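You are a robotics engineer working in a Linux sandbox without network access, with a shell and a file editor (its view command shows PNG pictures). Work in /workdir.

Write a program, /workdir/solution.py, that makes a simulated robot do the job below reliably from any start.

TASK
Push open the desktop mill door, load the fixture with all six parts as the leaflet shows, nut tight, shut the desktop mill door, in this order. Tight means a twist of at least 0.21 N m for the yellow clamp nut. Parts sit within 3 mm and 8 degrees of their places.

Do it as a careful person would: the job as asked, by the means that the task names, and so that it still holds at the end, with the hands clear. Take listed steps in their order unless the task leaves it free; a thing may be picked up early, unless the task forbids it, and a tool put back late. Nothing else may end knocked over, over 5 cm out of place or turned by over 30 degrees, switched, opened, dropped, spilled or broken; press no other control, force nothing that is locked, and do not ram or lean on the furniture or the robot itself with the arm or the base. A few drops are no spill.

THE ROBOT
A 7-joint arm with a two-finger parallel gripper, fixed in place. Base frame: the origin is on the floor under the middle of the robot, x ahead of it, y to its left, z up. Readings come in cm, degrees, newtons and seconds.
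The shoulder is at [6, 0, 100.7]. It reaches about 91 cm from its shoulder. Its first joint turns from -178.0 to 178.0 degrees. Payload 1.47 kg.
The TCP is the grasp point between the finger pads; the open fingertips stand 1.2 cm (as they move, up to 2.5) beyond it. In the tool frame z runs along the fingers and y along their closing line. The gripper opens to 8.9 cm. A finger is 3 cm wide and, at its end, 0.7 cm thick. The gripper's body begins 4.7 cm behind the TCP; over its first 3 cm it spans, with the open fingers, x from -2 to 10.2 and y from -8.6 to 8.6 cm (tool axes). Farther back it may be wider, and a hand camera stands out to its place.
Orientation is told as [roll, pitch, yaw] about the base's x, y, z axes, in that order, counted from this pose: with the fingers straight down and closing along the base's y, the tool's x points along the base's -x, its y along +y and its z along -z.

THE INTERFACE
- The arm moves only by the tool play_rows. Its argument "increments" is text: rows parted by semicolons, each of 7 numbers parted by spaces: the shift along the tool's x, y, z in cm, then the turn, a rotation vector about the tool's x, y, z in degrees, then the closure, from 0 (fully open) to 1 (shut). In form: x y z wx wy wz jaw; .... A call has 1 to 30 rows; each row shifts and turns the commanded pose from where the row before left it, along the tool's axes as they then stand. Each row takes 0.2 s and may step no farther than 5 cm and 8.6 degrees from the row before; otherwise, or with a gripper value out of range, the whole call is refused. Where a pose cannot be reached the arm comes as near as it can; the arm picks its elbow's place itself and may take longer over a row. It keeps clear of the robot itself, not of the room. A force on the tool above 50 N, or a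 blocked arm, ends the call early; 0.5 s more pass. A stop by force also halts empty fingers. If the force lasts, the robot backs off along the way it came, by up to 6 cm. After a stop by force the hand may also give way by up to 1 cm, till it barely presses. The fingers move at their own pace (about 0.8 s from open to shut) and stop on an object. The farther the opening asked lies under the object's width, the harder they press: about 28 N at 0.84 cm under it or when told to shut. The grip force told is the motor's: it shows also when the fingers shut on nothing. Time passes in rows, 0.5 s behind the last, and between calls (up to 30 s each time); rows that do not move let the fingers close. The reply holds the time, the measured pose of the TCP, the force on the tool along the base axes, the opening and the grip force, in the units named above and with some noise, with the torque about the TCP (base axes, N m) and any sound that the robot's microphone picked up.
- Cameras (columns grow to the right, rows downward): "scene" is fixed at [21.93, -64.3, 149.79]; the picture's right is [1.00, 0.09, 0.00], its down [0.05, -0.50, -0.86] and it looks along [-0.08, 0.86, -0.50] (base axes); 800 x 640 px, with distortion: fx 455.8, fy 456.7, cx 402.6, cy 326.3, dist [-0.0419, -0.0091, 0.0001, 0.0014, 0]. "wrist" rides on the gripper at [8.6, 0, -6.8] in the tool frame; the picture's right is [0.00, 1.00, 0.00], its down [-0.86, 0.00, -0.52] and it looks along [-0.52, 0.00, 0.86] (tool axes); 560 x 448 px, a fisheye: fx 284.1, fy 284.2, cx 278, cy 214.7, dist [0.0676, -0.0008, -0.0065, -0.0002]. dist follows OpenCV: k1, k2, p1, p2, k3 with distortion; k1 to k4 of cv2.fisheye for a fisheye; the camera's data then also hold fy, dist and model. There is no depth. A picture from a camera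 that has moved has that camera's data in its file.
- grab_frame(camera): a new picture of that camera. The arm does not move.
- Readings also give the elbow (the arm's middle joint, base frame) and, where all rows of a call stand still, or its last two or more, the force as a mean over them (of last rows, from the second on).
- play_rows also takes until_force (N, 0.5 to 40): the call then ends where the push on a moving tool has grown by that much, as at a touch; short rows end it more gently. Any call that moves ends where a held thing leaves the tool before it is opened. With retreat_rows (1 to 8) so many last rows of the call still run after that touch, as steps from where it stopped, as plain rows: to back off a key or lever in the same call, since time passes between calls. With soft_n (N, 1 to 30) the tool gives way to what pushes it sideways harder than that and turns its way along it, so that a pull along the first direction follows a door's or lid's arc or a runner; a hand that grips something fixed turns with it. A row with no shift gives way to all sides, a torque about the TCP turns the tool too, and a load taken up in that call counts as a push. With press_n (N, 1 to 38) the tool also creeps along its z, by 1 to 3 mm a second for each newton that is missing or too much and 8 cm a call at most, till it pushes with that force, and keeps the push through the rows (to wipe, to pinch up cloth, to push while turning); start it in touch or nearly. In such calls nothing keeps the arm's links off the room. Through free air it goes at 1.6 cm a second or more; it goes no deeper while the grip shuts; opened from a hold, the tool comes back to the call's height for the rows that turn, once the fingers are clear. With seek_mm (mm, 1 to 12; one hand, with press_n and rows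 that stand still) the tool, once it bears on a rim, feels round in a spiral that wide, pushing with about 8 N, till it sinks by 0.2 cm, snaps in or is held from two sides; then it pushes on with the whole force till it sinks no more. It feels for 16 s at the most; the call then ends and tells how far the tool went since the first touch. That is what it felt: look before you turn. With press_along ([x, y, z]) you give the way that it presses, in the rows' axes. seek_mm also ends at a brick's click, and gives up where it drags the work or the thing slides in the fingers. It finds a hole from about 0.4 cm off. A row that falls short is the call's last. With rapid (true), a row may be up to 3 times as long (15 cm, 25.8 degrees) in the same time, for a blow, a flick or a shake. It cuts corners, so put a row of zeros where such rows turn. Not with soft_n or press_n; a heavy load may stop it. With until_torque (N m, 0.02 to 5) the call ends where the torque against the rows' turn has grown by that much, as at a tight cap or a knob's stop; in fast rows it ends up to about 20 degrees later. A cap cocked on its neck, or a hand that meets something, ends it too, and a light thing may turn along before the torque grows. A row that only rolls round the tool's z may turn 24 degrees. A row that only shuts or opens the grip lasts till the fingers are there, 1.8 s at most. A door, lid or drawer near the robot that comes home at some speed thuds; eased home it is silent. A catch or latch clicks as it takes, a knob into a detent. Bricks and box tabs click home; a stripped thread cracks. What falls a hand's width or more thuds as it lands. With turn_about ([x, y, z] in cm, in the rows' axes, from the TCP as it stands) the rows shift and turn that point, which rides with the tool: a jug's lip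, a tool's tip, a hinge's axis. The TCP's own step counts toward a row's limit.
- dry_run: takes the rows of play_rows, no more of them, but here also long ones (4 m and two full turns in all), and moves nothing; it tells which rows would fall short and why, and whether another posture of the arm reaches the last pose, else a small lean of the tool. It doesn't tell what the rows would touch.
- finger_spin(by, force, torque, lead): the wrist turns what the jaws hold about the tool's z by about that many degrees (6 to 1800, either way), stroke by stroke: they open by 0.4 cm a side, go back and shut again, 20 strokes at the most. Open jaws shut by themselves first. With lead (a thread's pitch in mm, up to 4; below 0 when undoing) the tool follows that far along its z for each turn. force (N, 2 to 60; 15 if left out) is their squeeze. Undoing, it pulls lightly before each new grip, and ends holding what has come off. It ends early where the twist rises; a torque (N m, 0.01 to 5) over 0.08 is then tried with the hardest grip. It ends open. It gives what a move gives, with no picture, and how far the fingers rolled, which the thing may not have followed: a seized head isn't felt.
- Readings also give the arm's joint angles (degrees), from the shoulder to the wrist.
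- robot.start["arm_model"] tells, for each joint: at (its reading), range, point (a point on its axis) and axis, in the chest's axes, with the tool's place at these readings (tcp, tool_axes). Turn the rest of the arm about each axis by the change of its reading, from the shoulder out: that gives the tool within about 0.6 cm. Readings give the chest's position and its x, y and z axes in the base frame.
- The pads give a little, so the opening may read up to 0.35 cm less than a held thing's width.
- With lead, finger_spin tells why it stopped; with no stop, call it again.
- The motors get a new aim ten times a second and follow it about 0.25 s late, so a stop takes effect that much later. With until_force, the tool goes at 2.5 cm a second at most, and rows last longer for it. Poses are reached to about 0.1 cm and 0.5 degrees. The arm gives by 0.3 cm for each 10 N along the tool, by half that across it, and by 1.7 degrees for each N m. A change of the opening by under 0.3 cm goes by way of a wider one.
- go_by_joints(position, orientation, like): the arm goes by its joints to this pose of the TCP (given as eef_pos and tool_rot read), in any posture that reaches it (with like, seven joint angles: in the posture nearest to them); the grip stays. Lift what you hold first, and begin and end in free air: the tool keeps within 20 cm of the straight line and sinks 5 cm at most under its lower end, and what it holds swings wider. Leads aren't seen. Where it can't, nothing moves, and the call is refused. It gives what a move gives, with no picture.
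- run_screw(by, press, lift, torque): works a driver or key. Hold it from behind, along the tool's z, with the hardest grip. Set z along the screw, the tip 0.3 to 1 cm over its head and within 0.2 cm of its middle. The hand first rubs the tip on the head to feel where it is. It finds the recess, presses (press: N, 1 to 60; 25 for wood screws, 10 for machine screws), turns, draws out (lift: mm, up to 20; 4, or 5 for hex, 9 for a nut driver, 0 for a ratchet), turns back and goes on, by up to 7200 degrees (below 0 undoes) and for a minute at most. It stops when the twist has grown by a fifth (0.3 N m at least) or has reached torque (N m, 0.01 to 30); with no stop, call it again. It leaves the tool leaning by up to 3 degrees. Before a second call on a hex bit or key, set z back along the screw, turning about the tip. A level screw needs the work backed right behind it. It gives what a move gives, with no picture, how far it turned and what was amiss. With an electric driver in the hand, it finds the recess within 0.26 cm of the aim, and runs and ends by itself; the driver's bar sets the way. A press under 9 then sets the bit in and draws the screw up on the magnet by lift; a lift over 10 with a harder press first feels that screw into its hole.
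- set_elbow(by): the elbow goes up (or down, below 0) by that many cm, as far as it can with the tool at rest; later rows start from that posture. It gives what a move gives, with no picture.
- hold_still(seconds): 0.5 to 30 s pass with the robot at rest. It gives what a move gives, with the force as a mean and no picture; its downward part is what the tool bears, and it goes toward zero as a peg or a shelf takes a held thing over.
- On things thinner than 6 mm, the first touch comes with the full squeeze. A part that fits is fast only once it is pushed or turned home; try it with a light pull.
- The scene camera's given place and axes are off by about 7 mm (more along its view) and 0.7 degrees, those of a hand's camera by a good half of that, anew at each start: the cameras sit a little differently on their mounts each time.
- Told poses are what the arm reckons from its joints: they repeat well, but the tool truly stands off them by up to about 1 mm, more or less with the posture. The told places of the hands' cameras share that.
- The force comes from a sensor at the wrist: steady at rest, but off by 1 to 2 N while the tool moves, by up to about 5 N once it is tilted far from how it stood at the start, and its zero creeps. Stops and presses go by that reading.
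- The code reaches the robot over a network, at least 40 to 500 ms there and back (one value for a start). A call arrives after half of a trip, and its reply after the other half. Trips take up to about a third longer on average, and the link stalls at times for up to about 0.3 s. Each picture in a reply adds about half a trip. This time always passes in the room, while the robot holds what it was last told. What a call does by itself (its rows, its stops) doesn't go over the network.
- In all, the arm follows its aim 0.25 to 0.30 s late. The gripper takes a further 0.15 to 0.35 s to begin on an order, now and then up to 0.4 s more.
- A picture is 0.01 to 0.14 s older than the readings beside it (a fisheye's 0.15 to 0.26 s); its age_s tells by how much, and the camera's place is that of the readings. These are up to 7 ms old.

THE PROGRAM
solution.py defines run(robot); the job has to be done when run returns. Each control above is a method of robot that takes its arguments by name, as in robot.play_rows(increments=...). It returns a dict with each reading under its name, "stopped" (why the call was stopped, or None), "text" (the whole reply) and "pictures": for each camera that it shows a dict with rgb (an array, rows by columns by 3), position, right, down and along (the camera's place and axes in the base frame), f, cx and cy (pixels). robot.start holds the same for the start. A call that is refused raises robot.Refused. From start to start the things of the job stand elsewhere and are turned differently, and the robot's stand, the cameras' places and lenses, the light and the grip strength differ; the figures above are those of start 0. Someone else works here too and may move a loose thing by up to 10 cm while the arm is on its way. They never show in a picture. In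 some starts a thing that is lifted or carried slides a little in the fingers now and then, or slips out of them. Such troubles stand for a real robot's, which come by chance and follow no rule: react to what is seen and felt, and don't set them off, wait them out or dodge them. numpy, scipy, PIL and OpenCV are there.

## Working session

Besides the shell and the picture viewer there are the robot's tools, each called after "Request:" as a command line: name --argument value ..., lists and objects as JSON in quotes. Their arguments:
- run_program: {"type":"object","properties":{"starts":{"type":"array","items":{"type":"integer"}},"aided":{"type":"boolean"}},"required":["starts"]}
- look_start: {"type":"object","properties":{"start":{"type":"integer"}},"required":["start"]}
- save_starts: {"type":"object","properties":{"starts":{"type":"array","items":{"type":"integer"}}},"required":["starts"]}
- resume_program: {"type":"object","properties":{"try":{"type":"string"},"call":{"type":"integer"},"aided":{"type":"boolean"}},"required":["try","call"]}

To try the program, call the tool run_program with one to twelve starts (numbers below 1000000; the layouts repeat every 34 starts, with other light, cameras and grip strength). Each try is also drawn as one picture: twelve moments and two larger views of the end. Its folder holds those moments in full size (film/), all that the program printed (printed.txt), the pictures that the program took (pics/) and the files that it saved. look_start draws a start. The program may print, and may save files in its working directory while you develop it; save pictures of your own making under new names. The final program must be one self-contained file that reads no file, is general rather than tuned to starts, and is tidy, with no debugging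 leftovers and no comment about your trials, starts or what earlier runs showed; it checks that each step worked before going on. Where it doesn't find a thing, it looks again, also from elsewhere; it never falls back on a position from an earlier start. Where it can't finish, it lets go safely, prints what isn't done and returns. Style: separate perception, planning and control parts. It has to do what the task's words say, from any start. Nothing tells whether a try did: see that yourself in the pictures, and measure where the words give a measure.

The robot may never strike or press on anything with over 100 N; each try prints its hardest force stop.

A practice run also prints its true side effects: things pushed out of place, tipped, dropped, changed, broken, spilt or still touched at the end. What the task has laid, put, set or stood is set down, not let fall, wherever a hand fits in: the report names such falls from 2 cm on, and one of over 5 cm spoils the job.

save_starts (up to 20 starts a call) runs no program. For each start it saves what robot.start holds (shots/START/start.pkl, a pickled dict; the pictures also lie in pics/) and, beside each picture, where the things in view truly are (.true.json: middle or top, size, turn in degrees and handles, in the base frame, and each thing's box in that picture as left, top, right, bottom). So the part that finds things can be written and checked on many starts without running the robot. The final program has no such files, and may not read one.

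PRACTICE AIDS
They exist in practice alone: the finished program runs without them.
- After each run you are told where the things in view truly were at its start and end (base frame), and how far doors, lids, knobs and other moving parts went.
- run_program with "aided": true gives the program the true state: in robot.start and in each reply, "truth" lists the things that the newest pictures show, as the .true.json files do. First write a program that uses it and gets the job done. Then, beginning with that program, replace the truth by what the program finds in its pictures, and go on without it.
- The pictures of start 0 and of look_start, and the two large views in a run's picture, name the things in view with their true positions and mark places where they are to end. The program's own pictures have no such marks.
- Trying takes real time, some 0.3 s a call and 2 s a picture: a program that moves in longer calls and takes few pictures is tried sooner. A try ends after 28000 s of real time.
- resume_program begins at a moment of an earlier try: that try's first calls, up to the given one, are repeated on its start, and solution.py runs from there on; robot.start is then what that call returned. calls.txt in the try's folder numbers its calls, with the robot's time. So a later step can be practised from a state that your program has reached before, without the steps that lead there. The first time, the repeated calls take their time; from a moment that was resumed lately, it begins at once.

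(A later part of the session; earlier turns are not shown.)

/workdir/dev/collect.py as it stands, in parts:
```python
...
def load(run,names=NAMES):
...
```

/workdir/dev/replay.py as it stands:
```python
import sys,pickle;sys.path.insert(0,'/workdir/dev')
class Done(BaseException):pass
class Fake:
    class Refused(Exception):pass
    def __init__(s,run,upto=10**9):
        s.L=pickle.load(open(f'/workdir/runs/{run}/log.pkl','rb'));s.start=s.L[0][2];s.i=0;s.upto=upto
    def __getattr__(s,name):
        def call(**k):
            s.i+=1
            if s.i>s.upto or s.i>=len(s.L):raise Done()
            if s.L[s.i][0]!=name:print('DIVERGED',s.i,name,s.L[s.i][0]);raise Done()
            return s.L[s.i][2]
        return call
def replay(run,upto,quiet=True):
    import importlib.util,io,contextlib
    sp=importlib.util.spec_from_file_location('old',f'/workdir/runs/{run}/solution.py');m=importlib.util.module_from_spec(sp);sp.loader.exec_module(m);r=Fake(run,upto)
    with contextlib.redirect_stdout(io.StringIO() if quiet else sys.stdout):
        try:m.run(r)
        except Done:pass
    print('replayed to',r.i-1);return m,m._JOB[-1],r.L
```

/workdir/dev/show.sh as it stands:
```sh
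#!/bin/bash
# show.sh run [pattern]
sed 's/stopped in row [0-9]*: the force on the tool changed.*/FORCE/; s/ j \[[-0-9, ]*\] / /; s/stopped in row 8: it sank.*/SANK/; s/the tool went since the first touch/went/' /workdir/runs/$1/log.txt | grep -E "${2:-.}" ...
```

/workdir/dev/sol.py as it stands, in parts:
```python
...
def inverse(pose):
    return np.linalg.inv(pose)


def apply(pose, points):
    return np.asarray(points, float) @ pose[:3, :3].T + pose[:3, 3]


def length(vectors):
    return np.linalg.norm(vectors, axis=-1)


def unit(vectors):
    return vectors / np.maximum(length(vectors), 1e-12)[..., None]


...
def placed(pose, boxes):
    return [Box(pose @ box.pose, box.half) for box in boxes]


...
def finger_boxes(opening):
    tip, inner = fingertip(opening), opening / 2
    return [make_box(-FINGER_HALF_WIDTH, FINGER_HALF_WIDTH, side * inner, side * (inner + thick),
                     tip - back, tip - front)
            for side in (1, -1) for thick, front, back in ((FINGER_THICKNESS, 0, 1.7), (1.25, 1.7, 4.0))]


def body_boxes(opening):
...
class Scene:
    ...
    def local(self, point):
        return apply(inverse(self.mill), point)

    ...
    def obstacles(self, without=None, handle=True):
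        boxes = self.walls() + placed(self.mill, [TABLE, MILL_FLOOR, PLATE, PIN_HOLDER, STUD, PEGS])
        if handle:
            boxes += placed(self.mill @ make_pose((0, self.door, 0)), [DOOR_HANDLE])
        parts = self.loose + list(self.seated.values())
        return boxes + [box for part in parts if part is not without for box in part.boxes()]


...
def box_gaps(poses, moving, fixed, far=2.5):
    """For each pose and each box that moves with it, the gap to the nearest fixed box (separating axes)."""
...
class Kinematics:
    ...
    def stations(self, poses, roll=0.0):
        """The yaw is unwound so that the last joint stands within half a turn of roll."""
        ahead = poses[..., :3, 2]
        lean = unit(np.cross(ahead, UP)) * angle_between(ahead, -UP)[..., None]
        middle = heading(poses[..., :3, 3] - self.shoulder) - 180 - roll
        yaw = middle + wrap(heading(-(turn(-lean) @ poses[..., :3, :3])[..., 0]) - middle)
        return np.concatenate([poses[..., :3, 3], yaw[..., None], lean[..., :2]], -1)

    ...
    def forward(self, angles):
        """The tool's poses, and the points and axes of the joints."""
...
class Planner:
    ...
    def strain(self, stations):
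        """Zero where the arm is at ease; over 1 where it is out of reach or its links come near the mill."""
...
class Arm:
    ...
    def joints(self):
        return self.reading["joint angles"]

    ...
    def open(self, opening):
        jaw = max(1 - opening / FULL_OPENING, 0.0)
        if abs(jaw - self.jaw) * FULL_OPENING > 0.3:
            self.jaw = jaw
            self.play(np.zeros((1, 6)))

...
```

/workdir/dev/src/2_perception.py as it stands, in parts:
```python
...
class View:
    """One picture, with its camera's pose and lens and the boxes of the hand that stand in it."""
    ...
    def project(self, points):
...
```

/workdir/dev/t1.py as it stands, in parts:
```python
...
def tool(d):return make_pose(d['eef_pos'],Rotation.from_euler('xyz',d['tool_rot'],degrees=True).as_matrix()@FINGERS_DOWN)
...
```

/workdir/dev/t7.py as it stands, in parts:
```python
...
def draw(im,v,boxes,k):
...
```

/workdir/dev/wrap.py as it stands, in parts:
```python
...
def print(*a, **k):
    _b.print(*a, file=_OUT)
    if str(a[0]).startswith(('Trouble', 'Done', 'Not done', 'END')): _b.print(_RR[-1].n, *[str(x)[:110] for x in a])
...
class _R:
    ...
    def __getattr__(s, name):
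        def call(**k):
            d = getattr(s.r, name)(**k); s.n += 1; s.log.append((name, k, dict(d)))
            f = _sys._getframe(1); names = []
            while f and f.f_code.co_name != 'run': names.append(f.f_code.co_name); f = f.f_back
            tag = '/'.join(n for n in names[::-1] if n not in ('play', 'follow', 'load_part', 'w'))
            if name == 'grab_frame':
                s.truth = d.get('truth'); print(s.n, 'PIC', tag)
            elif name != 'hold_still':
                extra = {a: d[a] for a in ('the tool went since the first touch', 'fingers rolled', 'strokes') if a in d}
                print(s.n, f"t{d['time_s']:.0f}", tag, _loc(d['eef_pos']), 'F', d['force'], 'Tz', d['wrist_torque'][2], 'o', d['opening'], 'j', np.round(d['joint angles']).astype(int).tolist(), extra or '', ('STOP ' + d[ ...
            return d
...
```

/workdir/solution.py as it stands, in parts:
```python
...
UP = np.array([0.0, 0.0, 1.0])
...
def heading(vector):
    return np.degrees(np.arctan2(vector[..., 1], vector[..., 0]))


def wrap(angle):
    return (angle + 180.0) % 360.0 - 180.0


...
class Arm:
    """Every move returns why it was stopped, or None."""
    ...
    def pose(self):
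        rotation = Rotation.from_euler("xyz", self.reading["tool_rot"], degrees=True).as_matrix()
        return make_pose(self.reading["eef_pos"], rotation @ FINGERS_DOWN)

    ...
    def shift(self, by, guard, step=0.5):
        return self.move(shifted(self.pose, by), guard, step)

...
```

```bash
cd /workdir; sed -n 1,92p runs/015_start65/log.txt | cut -c1-260 | grep -E "PIC|>|^7[3-9]"; cat dev/t7.py
```

```text
1 PIC _i/__init__/__init__/picture
2 PIC find_mill/picture
4 PIC find_mill/look/picture
   > search_mill q0.57 [21.5 57.  74. ] [ 0.  0. 46.]
9 PIC measure_workplace/calibrate/picture
12 PIC measure_workplace/calibrate/picture
15 PIC measure_workplace/calibrate/picture
   > fit_fingers q0.96 [ 0.18  0.24 -0.36] [ 0.  -0.2 -0.2]
17 PIC measure_workplace/look/picture
21 PIC measure_workplace/look_at/look/picture
26 PIC measure_workplace/look_at/look/picture
   > fit_mill q0.77 [21.71 57.39 74.  ] [-0.  -0.  45.8]
   > search_leaflet [ 15.1  -40.01   0.  ] -3
   > find_parts pin [ -2.6 -49.1   2.2] 0; pin [ -2.8 -21.4   2.2] 0; blank [ -8.  -42.8   0.9] 0; blank [  5.4 -27.5   0.9] 0; nut [ 10.9 -36.    1.2] 0; bar [  2.1 -39.7   0.6] 0
40 PIC open_door/slide_door/look_at/look/picture
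   > measure_door 30.9
45 PIC measure_fixture/look_round/look_at/look/picture
49 PIC measure_fixture/look_round/look_at/look/picture
   > fit_fixture q1.00 [22.06 57.38 74.  ] [-0.  -0.  45.3] d [ 0.35 -0.01 -0.  ] [-0.   0.  -0.5]
   > fit_fixture q1.00 [22.03 57.42 74.  ] [-0. -0. 45.] d [ 0.32  0.03 -0.  ] [ 0.   0.  -0.7]
   > fit_fixture q1.00 [22.05 57.39 74.  ] [-0.  -0.  45.2] d [ 0.33  0.01 -0.  ] [-0.   0.  -0.6]
55 PIC pick/look/picture
   > track_part stop pin q1.00 [-0.02 -0.04 -0.  ] [ 0. -0.  0.] | est-true [-0.04  0.03  0.6 ] red stop pin tilt 0
66 PIC put/_lu/line_up/look/picture
   > fit_held q0.91 grip [0.03 0.   1.69] d [-0.01 -0.    0.03] [0. 0. 0.] | est-true [-0.02 -0.01  0.61] red stop pin tilt 0
72 PIC look/picture
   > fit_seated stop pin q1.00 n1 [ 0.01 -0.01  0.01] [ 0.1 -0.1  0. ] | est-true [-0.06 -0.01  0.6 ] red stop pin tilt 0
73 t163 pick/travel [ -2.85 -21.62  29.11] F [-0.1, -0.2, 0.0] Tz -0.01 o 1.84 j [46, 4, 8, 102, 0, 74, -156]  
74 t166 pick/travel [ -2.68 -21.62  29.08] F [0.0, -0.2, -0.2] Tz -0.01 o 1.84 j [44, 3, 6, 104, 10, 72, -87]  
75 t168 pick/travel [ -2.92 -21.58  16.52] F [0.0, -0.1, 0.0] Tz 0.0 o 1.84 j [44, 8, 7, 118, 11, 53, -90]  
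76 t172 pick/travel [ -2.61 -21.62  10.5 ] F [-1.1, -0.7, 2.3] Tz 0.07 o 1.84 j [48, 14, 2, 122, 14, 44, -93]  STOP stopped in row 3: the force on the tool changed by as much as was asked; the commanded pose now lies on the ro
77 t174 pick/travel/shift/move [ -2.9  -21.58  13.43] F [-0.1, 0.0, -0.2] Tz -0.01 o 1.84 j [48, 11, 2, 120, 13, 48, -91]  
78 t177 pick/travel [ -2.71 -21.53  10.46] F [-1.0, -0.1, 1.7] Tz 0.04 o 1.84 j [47, 14, 3, 122, 14, 44, -93]  STOP stopped in row 2: the force on the tool changed by as much as was asked; the commanded pose now lies on the ro
79 t179 pick/travel/shift/move [ -3.   -21.68  13.39] F [0.0, -0.2, -0.1] Tz -0.01 o 1.84 j [47, 11, 3, 121, 13, 48, -92]  
from replay import *
from t1 import *
def draw(im,v,boxes,k):
    cols=[(0,255,0),(0,0,255),(0,255,255),(255,0,255),(255,255,0),(0,128,255)]
    for bi,b in enumerate(boxes):
        C=corners(b)
        for i in range(8):
            for m in(1,2,4):
                if not i&m:
                    P=np.linspace(C[i],C[i|m],60);P=P[(P-v.eye)@v.camera[:3,2]>1]
                    if len(P)>1:cv2.polylines(im,[np.round(((v.project(P)+.5)*k-.5)*16).astype(np.int32)],False,cols[bi%6],1,cv2.LINE_AA,4)
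    return im
def view_at(L,i,mount):
    d=L[i-1][2];return View(L[i][2]['pictures']['wrist'],tool(d)@mount,tool(d),d['opening'])
def pic(L,i,k=1):return cv2.resize(L[i][2]['pictures']['wrist']['rgb'][:,:,::-1].copy(),None,fx=k,fy=k,interpolation=cv2.INTER_CUBIC)
if __name__=='__main__':
    m,job,L=replay('011_start3',30);M=flat_pose(45,-41.2,74,-90);o=[]
    for i in (18,26,218,37):
        o.append(draw(pic(L,i,1.7),view_at(L,i,job.arm.mount),placed(M,[SIDE_WALL]),1.7))
    cv2.imwrite('a.png',np.vstack([np.hstack(o[:2]),np.hstack(o[2:])]))
```

View /workdir/runs/015_start65/film.png

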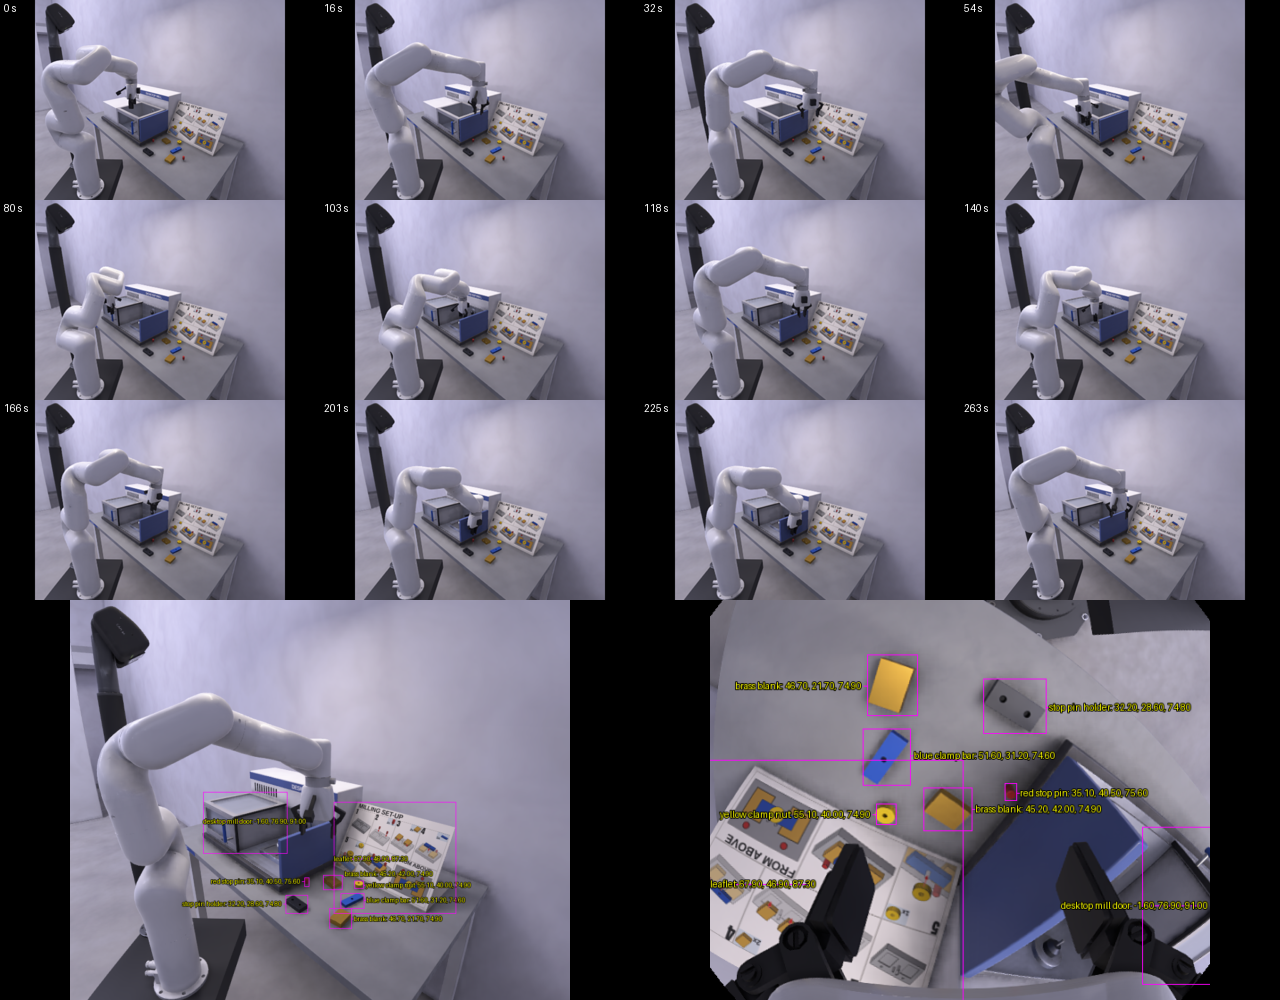

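```bash
cd /workdir/dev; export OMP_NUM_THREADS=1 OPENBLAS_NUM_THREADS=1; cat t1.py | head -30; cat > t18.py <<'E'
from t7 import *
import sys
np.set_printoptions(precision=2,suppress=True,linewidth=200)
run,upto=sys.argv[1],int(sys.argv[2])
m,job,L=replay(run,upto)
sc=job.scene
for i in map(int,sys.argv[3:]):
    d=L[i][2];T=tool(d)
    print(i,'tool in mill\n',(inverse(sc.mill)@T)[:3],'F',d['force'],'T',d['wrist_torque'],d['stopped'] and d['stopped'][:200])
    edge=apply(inverse(T)@sc.mill,np.c_[np.arange(-11.8,17.6,2),np.full(15,-18.3),np.full(15,20.6)])
    print('edge in tool\n',edge[np.argsort(length(edge[:,:2]))[:4]])
    B=finger_boxes(d['opening'])+body_boxes(d['opening'])
    print(box_gaps(T[None],B,sc.obstacles()))
    st=job.planner.kinematics.stations(T[None]);print('strain',job.planner.strain(st))
    tools,pts,ax=job.planner.kinematics.forward(np.array([d['joint angles']]))
    print('joints in tool\n',apply(inverse(T),pts[0])[3:],'\n axes',(ax[0]@T[:3,:3])[3:], '\n in mill', sc.local(pts[0])[3:])
E
python t18.py 015_start65 76 76; cd ..; dev/show.sh 015_start66 . 200 | awk '$1>=283 && $1<=300'
```

```text
import sys,time,pickle;sys.path.insert(0,'/workdir/dev')
from sol import *
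from lay import truth,millpose
np.set_printoptions(precision=2,suppress=True,linewidth=170)
def tool(d):return make_pose(d['eef_pos'],Rotation.from_euler('xyz',d['tool_rot'],degrees=True).as_matrix()@FINGERS_DOWN)
def truemill(T):
    o,a=millpose(T);a=np.round(np.degrees(a));return flat_pose(*o,74,a)@flat_pose(3,.5,0)
if __name__=='__main__':
  o=[]
  for s in range(1):
    d=pickle.load(open(f'/workdir/shots/{s}/start.pkl','rb'));t=time.time()
    f=search_mill([View(p) for p in d['pictures'].values()]);E=inverse(truemill(truth(s)))@f.pose
    o.append(f'{s}: q{f.quality:.2f} {E[:2,3]} {heading(E[:3,0]):.0f}')
  print('; '.join(o),time.time()-t)
  for run,fi,pi,m in (('005_start0',[0,1,2,19,13,15],[0,1,2,19],'m0'),('010_start6',[5,8,9,15,16],[5,8,9,10],'m6')):
    L=pickle.load(open(f'/workdir/runs/{run}/log.pkl','rb'));d0=L[0][1];P=[d for t,d in L if t=='pic']
    mount=inverse(tool(d0))@told_camera(d0['pictures']['wrist'])
    mk=lambda d:View(d['pictures']['wrist'],tool(d)@mount,tool(d),d['opening'])
    t=time.time();f=fit_fingers([View(P[i]['pictures']['wrist'],mount,np.eye(4),P[i]['opening']) for i in fi]);mount=inverse(f.pose)@mount
    import vis
    print(run,f.quality,mount[:3,3]-vis.MP,turn_vector(mount[:3,:3]@vis.MR.T),np.load(f'/workdir/dev/{m}.npy')[:6],time.time()-t)
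    Vs=[mk(P[i]) for i in pi];sc=Scene();sc.mill=search_mill([View(p) for p in d0['pictures'].values()]).pose;Vs.append(mk(d0));TM=truemill(d0['truth'])
    print('door',measure_door(Vs,sc));f=fit_mill(Vs,sc);sc.mill=f.pose;E=inverse(TM)@f.pose;print('mill',f.quality,E[:3,3],heading(E[:3,0]))
    t=time.time();sc.leaflet=search_leaflet(Vs,sc);print('leaf',sc.leaflet[:3,3],heading(sc.leaflet[:3,0]),time.time()-t)
    for p in find_parts(Vs,sc):print('  ',p.kind.name,p.position,round(p.kind.lean(p.pose)),min((p.position[:2]-t['centre'][:2] for t in d0['truth']),key=length))
    print(time.time()-t)
    if m=='m0':
        P=[d for t,d in pickle.load(open(f'/workdir/runs/006_start0/log.pkl','rb')) if t=='pic']
        for ids in ([3],[4,5],[7],[8],[10],[3,5,7,8]):
            f=fit_fixture([mk(P[i]) for i in ids],sc.mill);E=inverse(TM)@f.pose;print('fix',ids,f.quality,E[:3,3],heading(E[:3,0]).round(2))
replayed to 76
76 tool in mill
 [[  0.03   1.     0.01  -2.61]
 [  0.98  -0.03   0.18 -21.62]
 [  0.18   0.01  -0.98  10.5 ]] F [-1.1, -0.7, 2.3] T [0.17, 0.0, 0.07] stopped in row 3: the force on the tool changed by as much as was asked; the commanded pose now lies on the row's line, as far along as the tool got
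edge in tool
 [[ 5.09  0.79 -9.33]
 [ 5.04 -1.21 -9.36]
 [ 5.15  2.79 -9.31]
 [ 4.98 -3.21 -9.38]]
[[1.43 1.74 1.36 1.65 2.15 2.5  2.03 2.5  0.59 1.85 1.21 2.5  2.5 ]]
strain [0.]
joints in tool
 [[  0.21 -36.7  -44.28]
 [  0.39  -7.56 -24.69]
 [  0.39  -7.56 -24.69]
 [ -0.05   0.03 -14.99]] 
 axes [[ 0.98 -0.12  0.17]
 [-0.04  0.69  0.72]
 [ 1.    0.06  0.  ]
 [-0.   -0.    1.  ]] 
 in mill [[-39.82 -28.26  53.86]
 [-10.45 -25.42  34.81]
 [-10.45 -25.42  34.81]
 [ -2.76 -24.35  25.24]]
283 t560 put/release/open [ 0.04 -0.4  10.61] F [0.5, -0.2, 0.0] Tz 0.0 o 3.28  
284 t563 put/release/rise/shift/move [ 0.01 -0.44 15.55] F [0.3, -0.2, -0.2] Tz 0.0 o 3.28  
286 PIC look/picture
287 t567 pick/travel [ -3.89 -21.58  28.93] F [0.2, -0.2, 0.0] Tz 0.0 o 3.28  
288 t568 pick/travel [ -3.85 -21.46  19.72] F [0.1, -0.2, 0.1] Tz 0.0 o 3.28  
289 t574 pick/travel [ -3.74 -21.13  10.33] F [0.3, 0.1, 0.1] Tz 0.0 o 3.28  STOP FORCE
290 t575 pick/travel/shift/move [ -3.81 -21.26  13.39] F [0.2, -0.3, -0.4] Tz 0.0 o 3.28  
291 t578 pick/travel [ -3.69 -21.27  10.4 ] F [0.3, 0.8, 1.1] Tz 0.01 o 3.28  STOP FORCE
292 t580 pick/travel/shift/move [ -3.86 -21.37  13.33] F [0.2, -0.2, -0.2] Tz -0.01 o 3.28  
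293 t584 pick/travel [ -3.74 -21.2   10.34] F [0.2, 0.1, 0.1] Tz 0.0 o 3.28  STOP FORCE
294 t586 pick/travel/shift/move [ -3.84 -21.35  13.35] F [0.2, -0.1, 0.1] Tz -0.01 o 3.28  
295 t589 pick/travel [ -3.64 -21.16  10.33] F [0.3, 0.0, 0.3] Tz 0.0 o 3.28  STOP FORCE
296 t591 pick/travel/shift/move [ -3.82 -21.32  13.34] F [0.3, 0.0, 0.0] Tz 0.0 o 3.28  
297 t594 pick/travel [ -3.85 -21.27  10.37] F [-1.0, -0.1, 2.2] Tz 0.04 o 3.28  STOP FORCE
298 t596 pick/travel/shift/move [ -3.83 -21.46  13.33] F [0.1, 0.0, -0.3] Tz 0.0 o 3.28  
299 t600 pick/travel [ -3.79 -21.34  10.41] F [-1.1, 0.6, 2.9] Tz 0.07 o 3.28  STOP FORCE
300 t602 pick/travel/shift/move [ -3.83 -21.55  13.27] F [0.4, -0.1, -0.1] Tz 0.0 o 3.28  
```

```bash
cd /workdir; ls runs/015_start65/film; cat runs/015_start65/printed.txt | tail -20 | cut -c1-400
```

```text
00_0s.png
01_16s.png
02_32s.png
03_54s.png
04_80s.png
05_103s.png
06_118s.png
07_140s.png
08_166s.png
09_201s.png
10_225s.png
11_263s.png
77 Trouble: stopped on the way: stopped in row 3: the force on the tool changed by as much as was asked; the comm
79 Trouble: stopped on the way: stopped in row 2: the force on the tool changed by as much as was asked; the comm
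81 Trouble: stopped on the way: stopped in row 2: the force on the tool changed by as much as was asked; the comm
83 Trouble: stopped on the way: stopped in row 2: the force on the tool changed by as much as was asked; the comm
85 Trouble: stopped on the way: stopped in row 2: the force on the tool changed by as much as was asked; the comm
88 Trouble: stopped on the way: stopped in row 3: the force on the tool changed by as much as was asked; the comm
90 Trouble: stopped on the way: stopped in row 2: the force on the tool changed by as much as was asked; the comm
92 Trouble: stopped on the way: stopped in row 2: the force on the tool changed by as much as was asked; the comm
94 Trouble: stopped on the way: stopped in row 2: the force on the tool changed by as much as was asked; the comm
96 Trouble: stopped on the way: stopped in row 2: the force on the tool changed by as much as was asked; the comm
98 Trouble: stopped on the way: stopped in row 2: the force on the tool changed by as much as was asked; the comm
101 Trouble: stopped on the way: stopped in row 2: the force on the tool changed by as much as was asked; the comm
104 Trouble: stopped on the way: stopped in row 3: the force on the tool changed by as much as was asked; the comm
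111 Not done: right stop pin in its place, left blank in its place, right blank in its place, clamp bar in its pla
111 END calls 111 real 148s cpu 19s
```

```bash
cd /workdir/dev; export OMP_NUM_THREADS=1 OPENBLAS_NUM_THREADS=1; python t18.py 015_start66 289 289; cat > t19.py <<'E'
from t7 import *
o=[]
best=[]
for s in range(34):
    try:d=pickle.load(open(f'/workdir/shots/{s}/start.pkl','rb'))
    except:continue
    v=View(d['pictures']['scene']);T=tool(d);c=apply(T,(5,0,-9));r=unit(c-v.eye)
    best.append((length(c-v.eye)/max(abs(r@T[:3,1]),.01)**2,s))
best.sort();print(best[:6])
for _,s in best[:4]:
    d=pickle.load(open(f'/workdir/shots/{s}/start.pkl','rb'));v=View(d['pictures']['scene']);T=tool(d);k=4
    im=cv2.resize(d['pictures']['scene']['rgb'][:,:,::-1].copy(),None,fx=k,fy=k,interpolation=cv2.INTER_CUBIC)
    c=(v.project(apply(T,(3,0,-9)))*k).astype(int)
    pad=lambda im:cv2.copyMakeBorder(im,400,400,400,400,0)
    a=pad(im)[c[1]+100:c[1]+700,c[0]+100:c[0]+700].copy()
    b=pad(draw(im,v,placed(T,body_boxes(8.88)[4:]),k))[c[1]+100:c[1]+700,c[0]+100:c[0]+700]
    o.append(np.vstack([a,b]))
cv2.imwrite('a.png',np.hstack(o[:3]))
E
python t19.py
```

```text
replayed to 289
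289 tool in mill
 [[ -0.02   1.     0.01  -3.74]
 [  0.98   0.02   0.17 -21.13]
 [  0.17   0.01  -0.99  10.33]] F [0.3, 0.1, 0.1] T [-0.02, 0.05, 0.0] stopped in row 5: the force on the tool changed by as much as was asked; the commanded pose now lies on the row's line, as far along as the tool got
edge in tool
 [[ 4.55  0.11 -9.63]
 [ 4.59 -1.89 -9.65]
 [ 4.52  2.11 -9.61]
 [ 4.63 -3.88 -9.67]]
[[0.9  1.18 0.97 1.26 1.56 2.09 1.66 2.23 1.16 1.39 0.72 2.46 2.5 ]]
strain [0.]
joints in tool
 [[-16.83 -27.47 -49.67]
 [ -3.61  -6.68 -24.65]
 [ -3.61  -6.68 -24.65]
 [ -0.03   0.   -14.93]] 
 axes [[ 0.76 -0.63  0.13]
 [ 0.25  0.47  0.85]
 [ 0.88 -0.47  0.  ]
 [-0.   -0.    1.  ]] 
 in mill [[-31.34 -46.72  56.03]
 [-10.57 -29.04  33.91]
 [-10.57 -29.04  33.91]
 [ -3.88 -23.73  25.03]]
[(np.float64(75.08502885075863), 21), (np.float64(80.91097969222126), 11), (np.float64(84.83774025232943), 6), (np.float64(90.62858837815051), 19), (np.float64(95.11381380931275), 31), (np.float64(97.12717069460304), 26)]
```

View /workdir/dev/a.png

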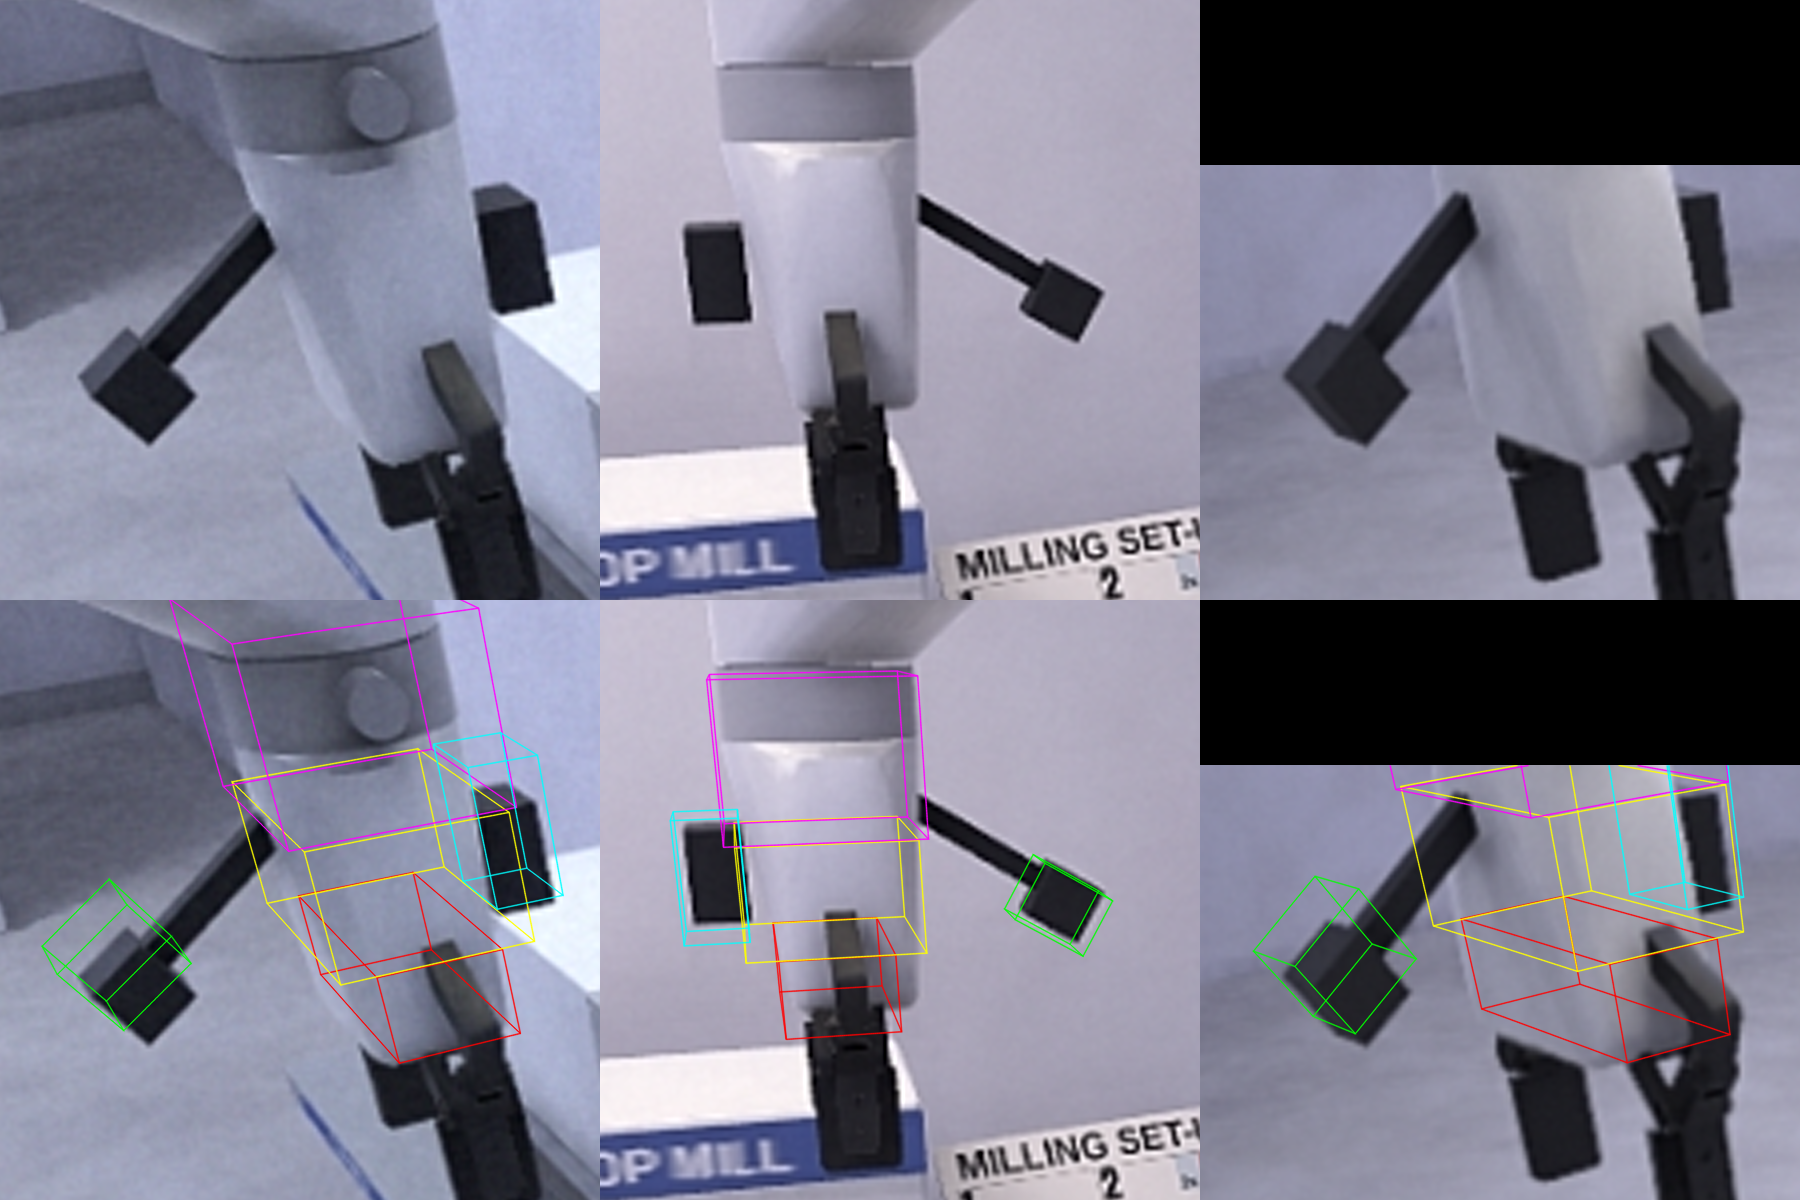

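```bash
cd /workdir; grep -n -E "Trouble|^3(2[0-9]|3[0-9]) " runs/015_start71/log.txt | cut -c1-330
```

```text
55:Trouble DROP left stop pin [ 0.7  2.4 14. ]
59:Trouble: the stop pin has left the fingers
148:Trouble: the right stop pin did not go in
153:Trouble: the stop pin is not where it was
224:Trouble DROP left blank [-20.  -15.9  11.9]
228:Trouble: the brass blank has left the fingers
323:320 t604 set_aside/put/release/rise/shift/move [  4.15 -29.97   8.36] F [0.2, 0.3, -0.2] Tz -0.01 o 4.88 j [82, -20, -146, 156, 36, -46, -18]  
324:321 t607 pick/travel [  7.52 -29.9    8.03] F [0.3, 0.3, -0.4] Tz 0.0 o 4.88 j [66, -60, -115, 84, 124, -72, -132]  
325:322 t608 pick/travel/keep_elbow_up [  7.57 -29.93   8.01] F [0.1, -0.2, -0.6] Tz -0.01 o 4.88 j [89, -45, -161, 79, 164, -59, -158]  
326:323 t609 pick/travel/open [  7.51 -29.92   7.95] F [0.3, 0.3, -0.3] Tz -0.01 o 5.54 j [89, -45, -160, 79, 164, -59, -158]  
327:325 PIC pick/look/picture
329:326 t612 pick/move [  7.65 -29.9    6.5 ] F [0.4, 0.2, -0.4] Tz 0.0 o 5.54 j [86, -47, -156, 80, 159, -58, -155]  
330:327 t615 pick/descend/move [  7.49 -29.88   2.98] F [0.6, 0.1, 0.0] Tz 0.0 o 5.54 j [78, -54, -139, 82, 141, -58, -143]  
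331:328 t616 pick/squeeze/open [  7.49 -29.88   3.  ] F [0.4, 0.4, -0.4] Tz 0.02 o 4.39 j [78, -54, -139, 82, 141, -58, -143]  
332:329 t619 pick/rise/shift/move [  7.53 -29.95   7.92] F [0.0, 0.1, -4.5] Tz -0.01 o 4.39 j [76, -50, -137, 81, 144, -63, -145]  
333:330 t622 put/_lu/line_up/travel [  1.71 -31.6    8.74] F [0.2, 0.4, -4.6] Tz 0.01 o 4.39 j [51, -85, -83, 107, 96, -95, -175]  
334:331 t623 put/_lu/line_up/travel/keep_elbow_up [  1.71 -31.6    8.73] F [0.1, 0.4, -4.1] Tz 0.0 o 4.39 j [51, -85, -84, 107, 96, -95, -175]  
335:Trouble: row 1 steps farther than a row can; nothing moved
336:332 t624 put/_lu/line_up/travel [  1.51 -31.52   8.71] F [0.3, 0.0, -4.1] Tz 0.0 o 4.39 j [51, -85, -84, 108, 96, -95, -175]  
337:333 t625 put/_lu/line_up/travel/keep_elbow_up [  1.51 -31.52   8.71] F [0.2, 0.2, -4.1] Tz 0.0 o 4.39 j [51, -85, -84, 108, 96, -95, -175]  
338:Trouble: row 1 steps farther than a row can; nothing moved
339:334 t626 put/_lu/line_up/travel [  1.33 -31.48   8.8 ] F [0.1, 0.3, -4.1] Tz 0.0 o 4.39 j [50, -85, -83, 109, 96, -95, -175]  
340:335 t627 put/_lu/line_up/travel/keep_elbow_up [  1.32 -31.47   8.78] F [0.1, 0.3, -4.2] Tz 0.0 o 4.39 j [50, -85, -83, 109, 96, -95, -175]  
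341:Trouble: row 1 steps farther than a row can; nothing moved
342:336 t628 put/_lu/line_up/travel [  1.05 -31.48   8.76] F [0.2, -0.1, -4.0] Tz 0.0 o 4.39 j [50, -85, -83, 110, 96, -94, -175]  
343:337 t630 put/_lu/line_up/travel/keep_elbow_up [  1.06 -31.48   8.75] F [0.3, 0.1, -4.1] Tz 0.0 o 4.39 j [50, -85, -83, 110, 96, -95, -175]  
344:Trouble: row 1 steps farther than a row can; nothing moved
345:338 t631 put/_lu/line_up/travel [  0.61 -31.47   8.83] F [0.5, 0.2, -4.2] Tz -0.01 o 4.39 j [49, -85, -83, 111, 96, -94, -175]  
346:339 t632 put/_lu/line_up/travel/keep_elbow_up [  0.62 -31.47   8.82] F [0.3, 0.2, -4.3] Tz -0.01 o 4.39 j [49, -85, -83, 111, 96, -94, -175]  
347:Trouble: row 1 steps farther than a row can; nothing moved
350:Trouble: row 1 steps farther than a row can; nothing moved
353:Trouble: row 1 steps farther than a row can; nothing moved
356:Trouble: row 1 steps farther than a row can; nothing moved
359:Trouble: row 1 steps farther than a row can; nothing moved
```

```bash
cd /workdir; sed -n 228,324p runs/015_start71/log.txt | sed 's/ F \[.*\] Tz [-0-9.]* / /; s/stopped in row [0-9]*: the force on the tool changed.*/FORCE/' | cut -c1-170; python - <<'E'
import pickle
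L=pickle.load(open('/workdir/runs/015_start71/log.pkl','rb'))
for i in (322,330,331): print(L[i][2]['text'][:900],'\n')
print(L[0][2]['arm_model']['range'])
E
```

```text
Trouble: the brass blank has left the fingers
228 t438 survey/look_at/travel [-19.86 -12.52  22.37] o 0.4 j [-19, -26, -18, 142, -9, 64, -62]  
229 t440 survey/look_at/travel/open [-19.85 -12.43  22.38] o 8.84 j [-19, -26, -17, 142, -9, 64, -61]  
231 PIC survey/look_at/look/picture
232 t444 survey/look_at/travel [ -8.2  -29.08  28.  ] o 8.84 j [-24, -35, -39, 132, -21, 78, -113]  
233 t445 survey/look_at/travel/keep_elbow_up [ -8.23 -29.04  27.98] o 8.84 j [-41, -30, -27, 133, -13, 75, -121]  
235 PIC survey/look_at/look/picture
   > fit_seated stop pin q0.00 n0 [0. 0. 0.] [0. 0. 0.] | est-true [-0.12 -0.07  0.6 ] red stop pin tilt 0
   > fit_seated stop pin q1.00 n1 [ 0.   -0.   -0.01] [-0.  -0.1 -0. ] | est-true [-0.12 -0.05  0.6 ] red stop pin tilt 0
   > find_parts blank [-20.2 -17.3   2.2] 90; blank [-15.  -38.7   0.9] 0; nut [-13.1 -47.7   1.2] 0; bar [  0.5 -41.1   0.6] 0
236 t449 survey/look_round/look_at/travel [ -8.22 -28.98  27.96] o 8.84 j [-35, -31, -31, 133, -16, 76, -148]  
237 t450 survey/look_round/look_at/travel/keep_elbow_up [ -8.21 -29.03  27.94] o 8.84 j [-45, -29, -23, 133, -11, 74, -152]  
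238 t451 survey/look_round/look_at/travel [-12.82 -24.29  24.66] o 8.84 j [-45, -32, -15, 142, -8, 69, -132]  
239 t455 survey/look_round/look_at/travel [-17.28 -19.58  21.25] o 8.84 j [-45, -32, -6, 148, -3, 63, -112]  
240 t455 survey/look_round/look_at/travel [-18.83 -17.99  20.21] o 8.84 j [-44, -31, -3, 150, -2, 61, -106]  
241 t457 survey/look_round/look_at/travel [-18.78 -17.94  15.19] o 8.84 j [-43, -26, -3, 155, -2, 51, -105]  
243 PIC survey/look_round/look_at/look/picture
244 t460 survey/look_round/look_at/travel [-19.29 -18.08  16.27] o 8.84 j [-48, -29, 2, 155, 1, 54, -86]  
245 t461 survey/look_round/look_at/travel [-20.03 -18.39  18.21] o 8.84 j [-54, -33, 7, 154, 5, 59, -55]  
246 t463 survey/look_round/look_at/travel [-20.86 -18.7   20.2 ] o 8.84 j [-61, -37, 14, 153, 9, 64, -23]  
247 t464 survey/look_round/look_at/travel [-20.78 -18.72  15.17] o 8.84 j [-62, -32, 16, 158, 11, 54, -24]  
249 PIC survey/look_round/look_at/look/picture
   > fit_seated stop pin q0.00 n0 [0. 0. 0.] [0. 0. 0.] | est-true [-0.12 -0.07  0.6 ] red stop pin tilt 0
   > fit_seated stop pin q1.00 n2 [-0.    0.    0.03] [ 0.  -0.1 -0. ] | est-true [-0.12 -0.05  0.6 ] red stop pin tilt 0
   > find_parts blank [-20.2 -17.3   2.2] 90; bar [  0.5 -41.1   0.6] 0; blank [-15.  -38.7   0.9] 0; nut [-13.1 -47.7   1.2] 0
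250 t468 pick/travel/open [-20.8  -18.72  15.19] o 5.64 j [-62, -32, 16, 158, 11, 54, -24]  
251 t469 pick/travel [-20.79 -18.66  15.17] o 5.64 j [-66, -33, 21, 158, 14, 54, 1]  
252 t471 pick/travel [-20.78 -18.71  15.16] o 5.64 j [-76, -36, 30, 158, 21, 56, 44]  
253 t472 pick/travel/keep_elbow_up [-20.78 -18.71  15.1 ] o 5.64 j [-71, -35, 26, 158, 18, 55, 46]  
254 t473 pick/travel [-20.79 -18.71  15.25] o 5.64 j [-72, -35, 27, 158, 19, 55, 53]  
255 t474 pick/travel/keep_elbow_up [-20.8  -18.72  15.23] o 5.64 j [-63, -33, 18, 158, 12, 54, 58]  
256 t477 pick/travel [-14.65 -38.91   7.96] o 5.64 j [-84, -26, -7, 168, -5, 37, 27]  
258 PIC pick/look/picture
   > track_part brass blank q1.00 [ 0.17 -0.03  0.  ] [-0.  -0.   0.1] | est-true [-0.07  0.03 -0.  ] brass blank tilt 0
259 t479 pick/move [-14.48 -38.7    6.48] o 5.64 j [-84, -22, -7, 169, -5, 32, 27]  
260 t482 pick/descend/move [-14.46 -38.65   3.05] o 5.64 j [-83, -12, -8, 170, -4, 22, 26]  
261 t484 pick/squeeze/open [-14.47 -38.65   3.05] o 4.39 j [-83, -12, -8, 170, -4, 22, 27]  
262 t487 pick/rise/shift/move [-14.44 -38.73   7.97] o 4.39 j [-83, -25, -8, 168, -5, 37, 28]  
263 t494 put/_lu/line_up/travel [-20.07 -26.97  10.06] o 4.39 j [-33, -41, -33, 170, -28, 50, -130]  
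264 t495 put/_lu/line_up/travel/keep_elbow_up [-20.08 -26.96  10.04] o 4.39 j [-54, -36, -8, 171, -7, 46, -145]  
265 t497 put/_lu/line_up/travel [-20.02  -9.05  10.05] o 4.39 j [-38, -8, 2, 148, 1, 39, -126]  
266 t499 put/_lu/line_up/travel [-8.94 -2.05 15.02] o 4.39 j [-40, 9, -1, 120, 0, 52, -131]  
267 t500 put/_lu/line_up/travel [-5.64  0.61 14.43] o 4.39 j [-44, 17, 2, 110, -1, 54, -131]  
268 t503 put/_lu/line_up/travel [-0.55  4.27 13.51] o 4.39 j [-45, 29, 2, 94, -1, 58, -132]  
270 PIC put/_lu/line_up/look/picture
   > fit_held q1.00 grip [-0.54  0.    2.15] d [ 0.03 -0.   -0.03] [ 0.  -0.5  0. ] | est-true [-0.15 -0.11  0.01] brass blank tilt 0
271 t507 put/move [-0.57  4.33  9.49] o 4.39 j [-45, 32, 2, 96, -1, 52, -132]  
272 t510 put/move [-0.52  4.29  8.54] o 4.39 j [-45, 32, 2, 96, -1, 51, -133]  STOP FORCE
273 t511 put/release/open [-0.52  4.35  8.55] o 4.85 j [-45, 33, 2, 96, -1, 51, -133]  
274 t514 put/release/rise/shift/move [-0.56  4.32 13.51] o 4.88 j [-45, 28, 2, 94, -1, 58, -133]  
276 PIC look/picture
   > fit_seated brass blank q0.97 n1 [-0.02 -0.12 -0.04] [0.9 0.1 0.1] | est-true [-0.11 -0.07 -0.  ] brass blank tilt 0
277 t518 pick/travel/open [-0.57  4.3  13.47] o 2.97 j [-45, 29, 2, 94, -1, 58, -133]  
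278 t520 pick/travel [-4.05  0.85 12.64] o 2.97 j [-40, 20, -1, 109, -9, 50, -120]  
279 t523 pick/travel [-21.61 -16.38   8.73] o 2.97 j [-19, -5, 5, 155, -51, 59, -34]  
281 PIC pick/look/picture
   > track_part brass blank q0.89 [ 0.06 -0.03  0.  ] [-0.  0.  0.] | est-true [ 0.03 -0.07  0.  ] brass blank tilt 90
282 t526 pick/move [-21.59 -16.37   7.23] o 2.97 j [-19, -2, 5, 155, -53, 58, -31]  
283 t528 pick/descend/move [-21.7  -16.34   3.69] o 2.97 j [-19, 6, 4, 154, -58, 54, -24]  
284 t530 pick/squeeze/open [-21.7  -16.34   3.7 ] o 1.82 j [-19, 6, 4, 154, -58, 54, -24]  
285 t533 pick/rise/shift/move [-21.72 -16.34   8.68] o 1.82 j [-18, -5, 5, 155, -51, 59, -34]  
286 t535 set_aside/put/_lu/line_up/travel [-20.02 -26.99  10.08] o 1.82 j [-23, -30, -2, 174, -57, 59, -43]  
287 t537 set_aside/put/_lu/line_up/travel [ -5.97 -33.98   9.93] o 1.82 j [-45, -17, -25, 164, -94, 40, -48]  
288 t541 set_aside/put/_lu/line_up/travel [  6.99 -31.48   9.78] o 1.82 j [19, -47, -112, 123, 3, 43, -100]  
289 t543 set_aside/put/_lu/line_up/travel/keep_elbow_up [  6.97 -31.43   9.8 ] o 1.82 j [64, -22, -160, 120, 46, 57, -130]  
291 PIC set_aside/put/_lu/line_up/look/picture
   > fit_held q0.93 grip [-0.19  0.    2.32] d [ 0.06  0.   -0.11] [ 0.  -0.4 -0. ] | est-true [-0.1  -0.07  0.24] brass blank tilt 90
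292 t547 set_aside/put/move [  7.01 -31.43   5.41] o 1.82 j [54, -30, -150, 121, 42, 49, -131]  
293 t549 set_aside/put/move [  7.02 -31.51   4.9 ] o 1.82 j [54, -30, -150, 121, 42, 48, -131]  STOP FORCE
294 t550 set_aside/put/release/open [  7.03 -31.5    4.91] o 2.24 j [54, -30, -150, 121, 42, 48, -131]  
295 t553 set_aside/put/release/rise/shift/move [  6.97 -31.58   9.84] o 2.28 j [51, -24, -147, 121, 42, 53, -127]  
296 t555 pick/travel [  4.56 -30.     9.97] o 2.24 j [52, -19, -147, 127, 46, 52, -129]  
297 t561 pick/travel [  4.56 -29.91  10.05] o 2.28 j [62, -44, -126, 155, 29, -78, -32]  
298 t563 pick/travel/keep_elbow_up [  4.57 -29.92  10.04] o 2.24 j [97, -28, -164, 158, 24, -67, -6]  
299 t564 pick/travel/open [  4.57 -29.96  10.03] o 5.54 j [97, -28, -164, 158, 24, -67, -6]  
301 PIC pick/look/picture
   > track_part brass blank q0.67 [-0.03 -0.08  0.  ] [-0.   0.  -0.3] | est-true [-0.06 -0.06  0.  ] brass blank tilt 90
302 t567 pick/travel [  4.89 -32.93  10.16] o 5.54 j [85, -28, -159, 160, 18, -68, -9]  
303 t571 pick/travel [  4.93 -31.57  10.21] o 5.54 j [81, -20, -150, 159, 28, -53, -104]  
304 t572 pick/travel [  4.97 -31.22  10.15] o 5.54 j [82, -19, -150, 158, 29, -50, -123]  
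305 t574 pick/travel [  4.97 -30.26  10.17] o 5.54 j [108, -13, -175, 158, 28, -38, -176]  
307 PIC pick/look/picture
   > track_part brass blank q0.98 [-0.03 -0.12  0.  ] [ 0.  -0.   0.6] | est-true [-0.09 -0.18  0.  ] brass blank tilt 90
308 t577 pick/move [  4.82 -30.37   9.06] o 5.54 j [104, -15, -175, 159, 19, -41, -175]  
309 t580 pick/descend/move [  4.73 -30.18   5.57] o 5.54 j [101, -23, -175, 157, 13, -46, -176]  
310 t582 pick/squeeze/open [  4.73 -30.15   5.58] o 4.55 j [102, -23, -175, 157, 13, -46, -176]  
311 t585 pick/rise/shift/move [  4.67 -30.31  10.45] o 4.46 j [100, -10, -174, 160, 13, -36, -176]  
312 t591 set_aside/put/_lu/line_up/travel [  4.66 -32.83  10.58] o 4.39 j [57, -17, -125, 156, 43, -41, -30]  
313 t592 set_aside/put/_lu/line_up/travel [  4.36 -30.06   8.37] o 4.39 j [64, -26, -127, 154, 44, -50, -31]  
314 t593 set_aside/put/_lu/line_up/travel/keep_elbow_up [  4.37 -30.07   8.36] o 4.39 j [84, -19, -149, 156, 36, -43, -17]  
316 PIC set_aside/put/_lu/line_up/look/picture
   > fit_held q0.88 grip [0.1  0.   3.57] d [-0.   -0.02  0.2 ] [ 0.1 -1.  -0.1] | est-true [-0.18 -0.01 -0.12] brass blank tilt 178
317 t597 set_aside/put/move [  4.3  -29.98   4.08] o 4.39 j [84, -31, -151, 154, 30, -54, -16]  
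318 t600 set_aside/put/move [  4.23 -29.9    3.27] o 4.39 j [85, -34, -151, 153, 30, -57, -16]  STOP FORCE
319 t601 set_aside/put/release/open [  4.23 -29.9    3.28] o 4.88 j [84, -34, -151, 153, 31, -56, -16]  
320 t604 set_aside/put/release/rise/shift/move [  4.15 -29.97   8.36] o 4.88 j [82, -20, -146, 156, 36, -46, -18]  
321 t607 pick/travel [  7.52 -29.9    8.03] o 4.88 j [66, -60, -115, 84, 124, -72, -132]  
time_s: 608.2
eef_pos: [14.94, -48.75, 82.01]
tool_rot: [0.0, 0.1, 89.9]
force: [0.1, -0.2, -0.6]
wrist_torque: [0.0, 0.02, -0.01]
opening: 4.88
finger_force: 0.1
joint angles: [89.4, -44.7, -160.7, 79.1, 164.2, -58.7, -158.2]
elbow: [7.5, -24.19, 118.02]
out of reach, approached as far as the arm can: row 1
chest position: [0.01, -0.01, 100.69]
chest axes: [[1.0, 0.0, 0.0], [0.0, 1.0, 0.0], [0.0, 0.0, 1.0]] 

time_s: 622.0
eef_pos: [13.29, -42.89, 82.74]
tool_rot: [0.2, 0.0, 153.6]
force: [0.2, 0.4, -4.6]
wrist_torque: [-0.06, 0.03, 0.01]
opening: 4.39
finger_force: 27.8
joint angles: [50.7, -85.4, -83.4, 107.1, 96.1, -94.9, -175.3]
elbow: [-8.4, -25.93, 103.6]
out of reach, approached as far as the arm can: row 10 (row 10: joint 6, 7 at its end (1 is at the shoulder); short by 0.4 cm and 5.0 degrees)
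joints allow a turn about the tool's z of: [360.0, 0.0]
chest position: [0.01, -0.02, 100.69]
chest axes: [[1.0, -0.0001, 0.0], [0.0001, 1.0, 0.0001], [0.0, -0.0001, 1.0]] 

time_s: 622.9
eef_pos: [13.29, -42.89, 82.73]
tool_rot: [0.2, 0.0, 153.5]
force: [0.1, 0.4, -4.1]
wrist_torque: [-0.07, 0.02, 0.0]
opening: 4.39
finger_force: 28.5
joint angles: [50.8, -85.3, -83.5, 107.0, 96.2, -94.8, -175.2]
elbow: [-8.4, -25.9, 103.71]
out of reach, approached as far as the arm can: row 1
chest position: [0.01, -0.02, 100.69]
chest axes: [[1.0, 0.0, 0.0], [0.0, 1.0, 0.0001], [0.0, -0.0001, 1.0]] 

[[-175.0, 175.0], [-116.0, 118.0], [-175.0, 175.0], [-3.0, 181.0], [-175.0, 175.0], [-95.0, 178.0], [-175.0, 175.0]]
```

```bash
cd /workdir; cat dev/src/[1-5]_*.py > solution.py; cat >> solution.py <<'E'

def run(robot):
    arm = Arm(robot)
    print(arm.pose[:3,3], arm.joints)
    print(arm.shift(UP*32, 20, 2.0)); print(arm.pose[:3,3], arm.joints, arm.reading['text'][-400:])
    p = arm.pose[:3,3]; b = heading(p-(6,0,0))
    for like in ([b,0,0,100,0,78,0],):
        try:
            r = robot.go_by_joints(position=p.tolist(), orientation=[0,0,float(wrap(b-180))], like=[float(x) for x in like])
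            print(r['text'])
        except robot.Refused as e: print('refused', e)
E
```

```text
(no output)
```

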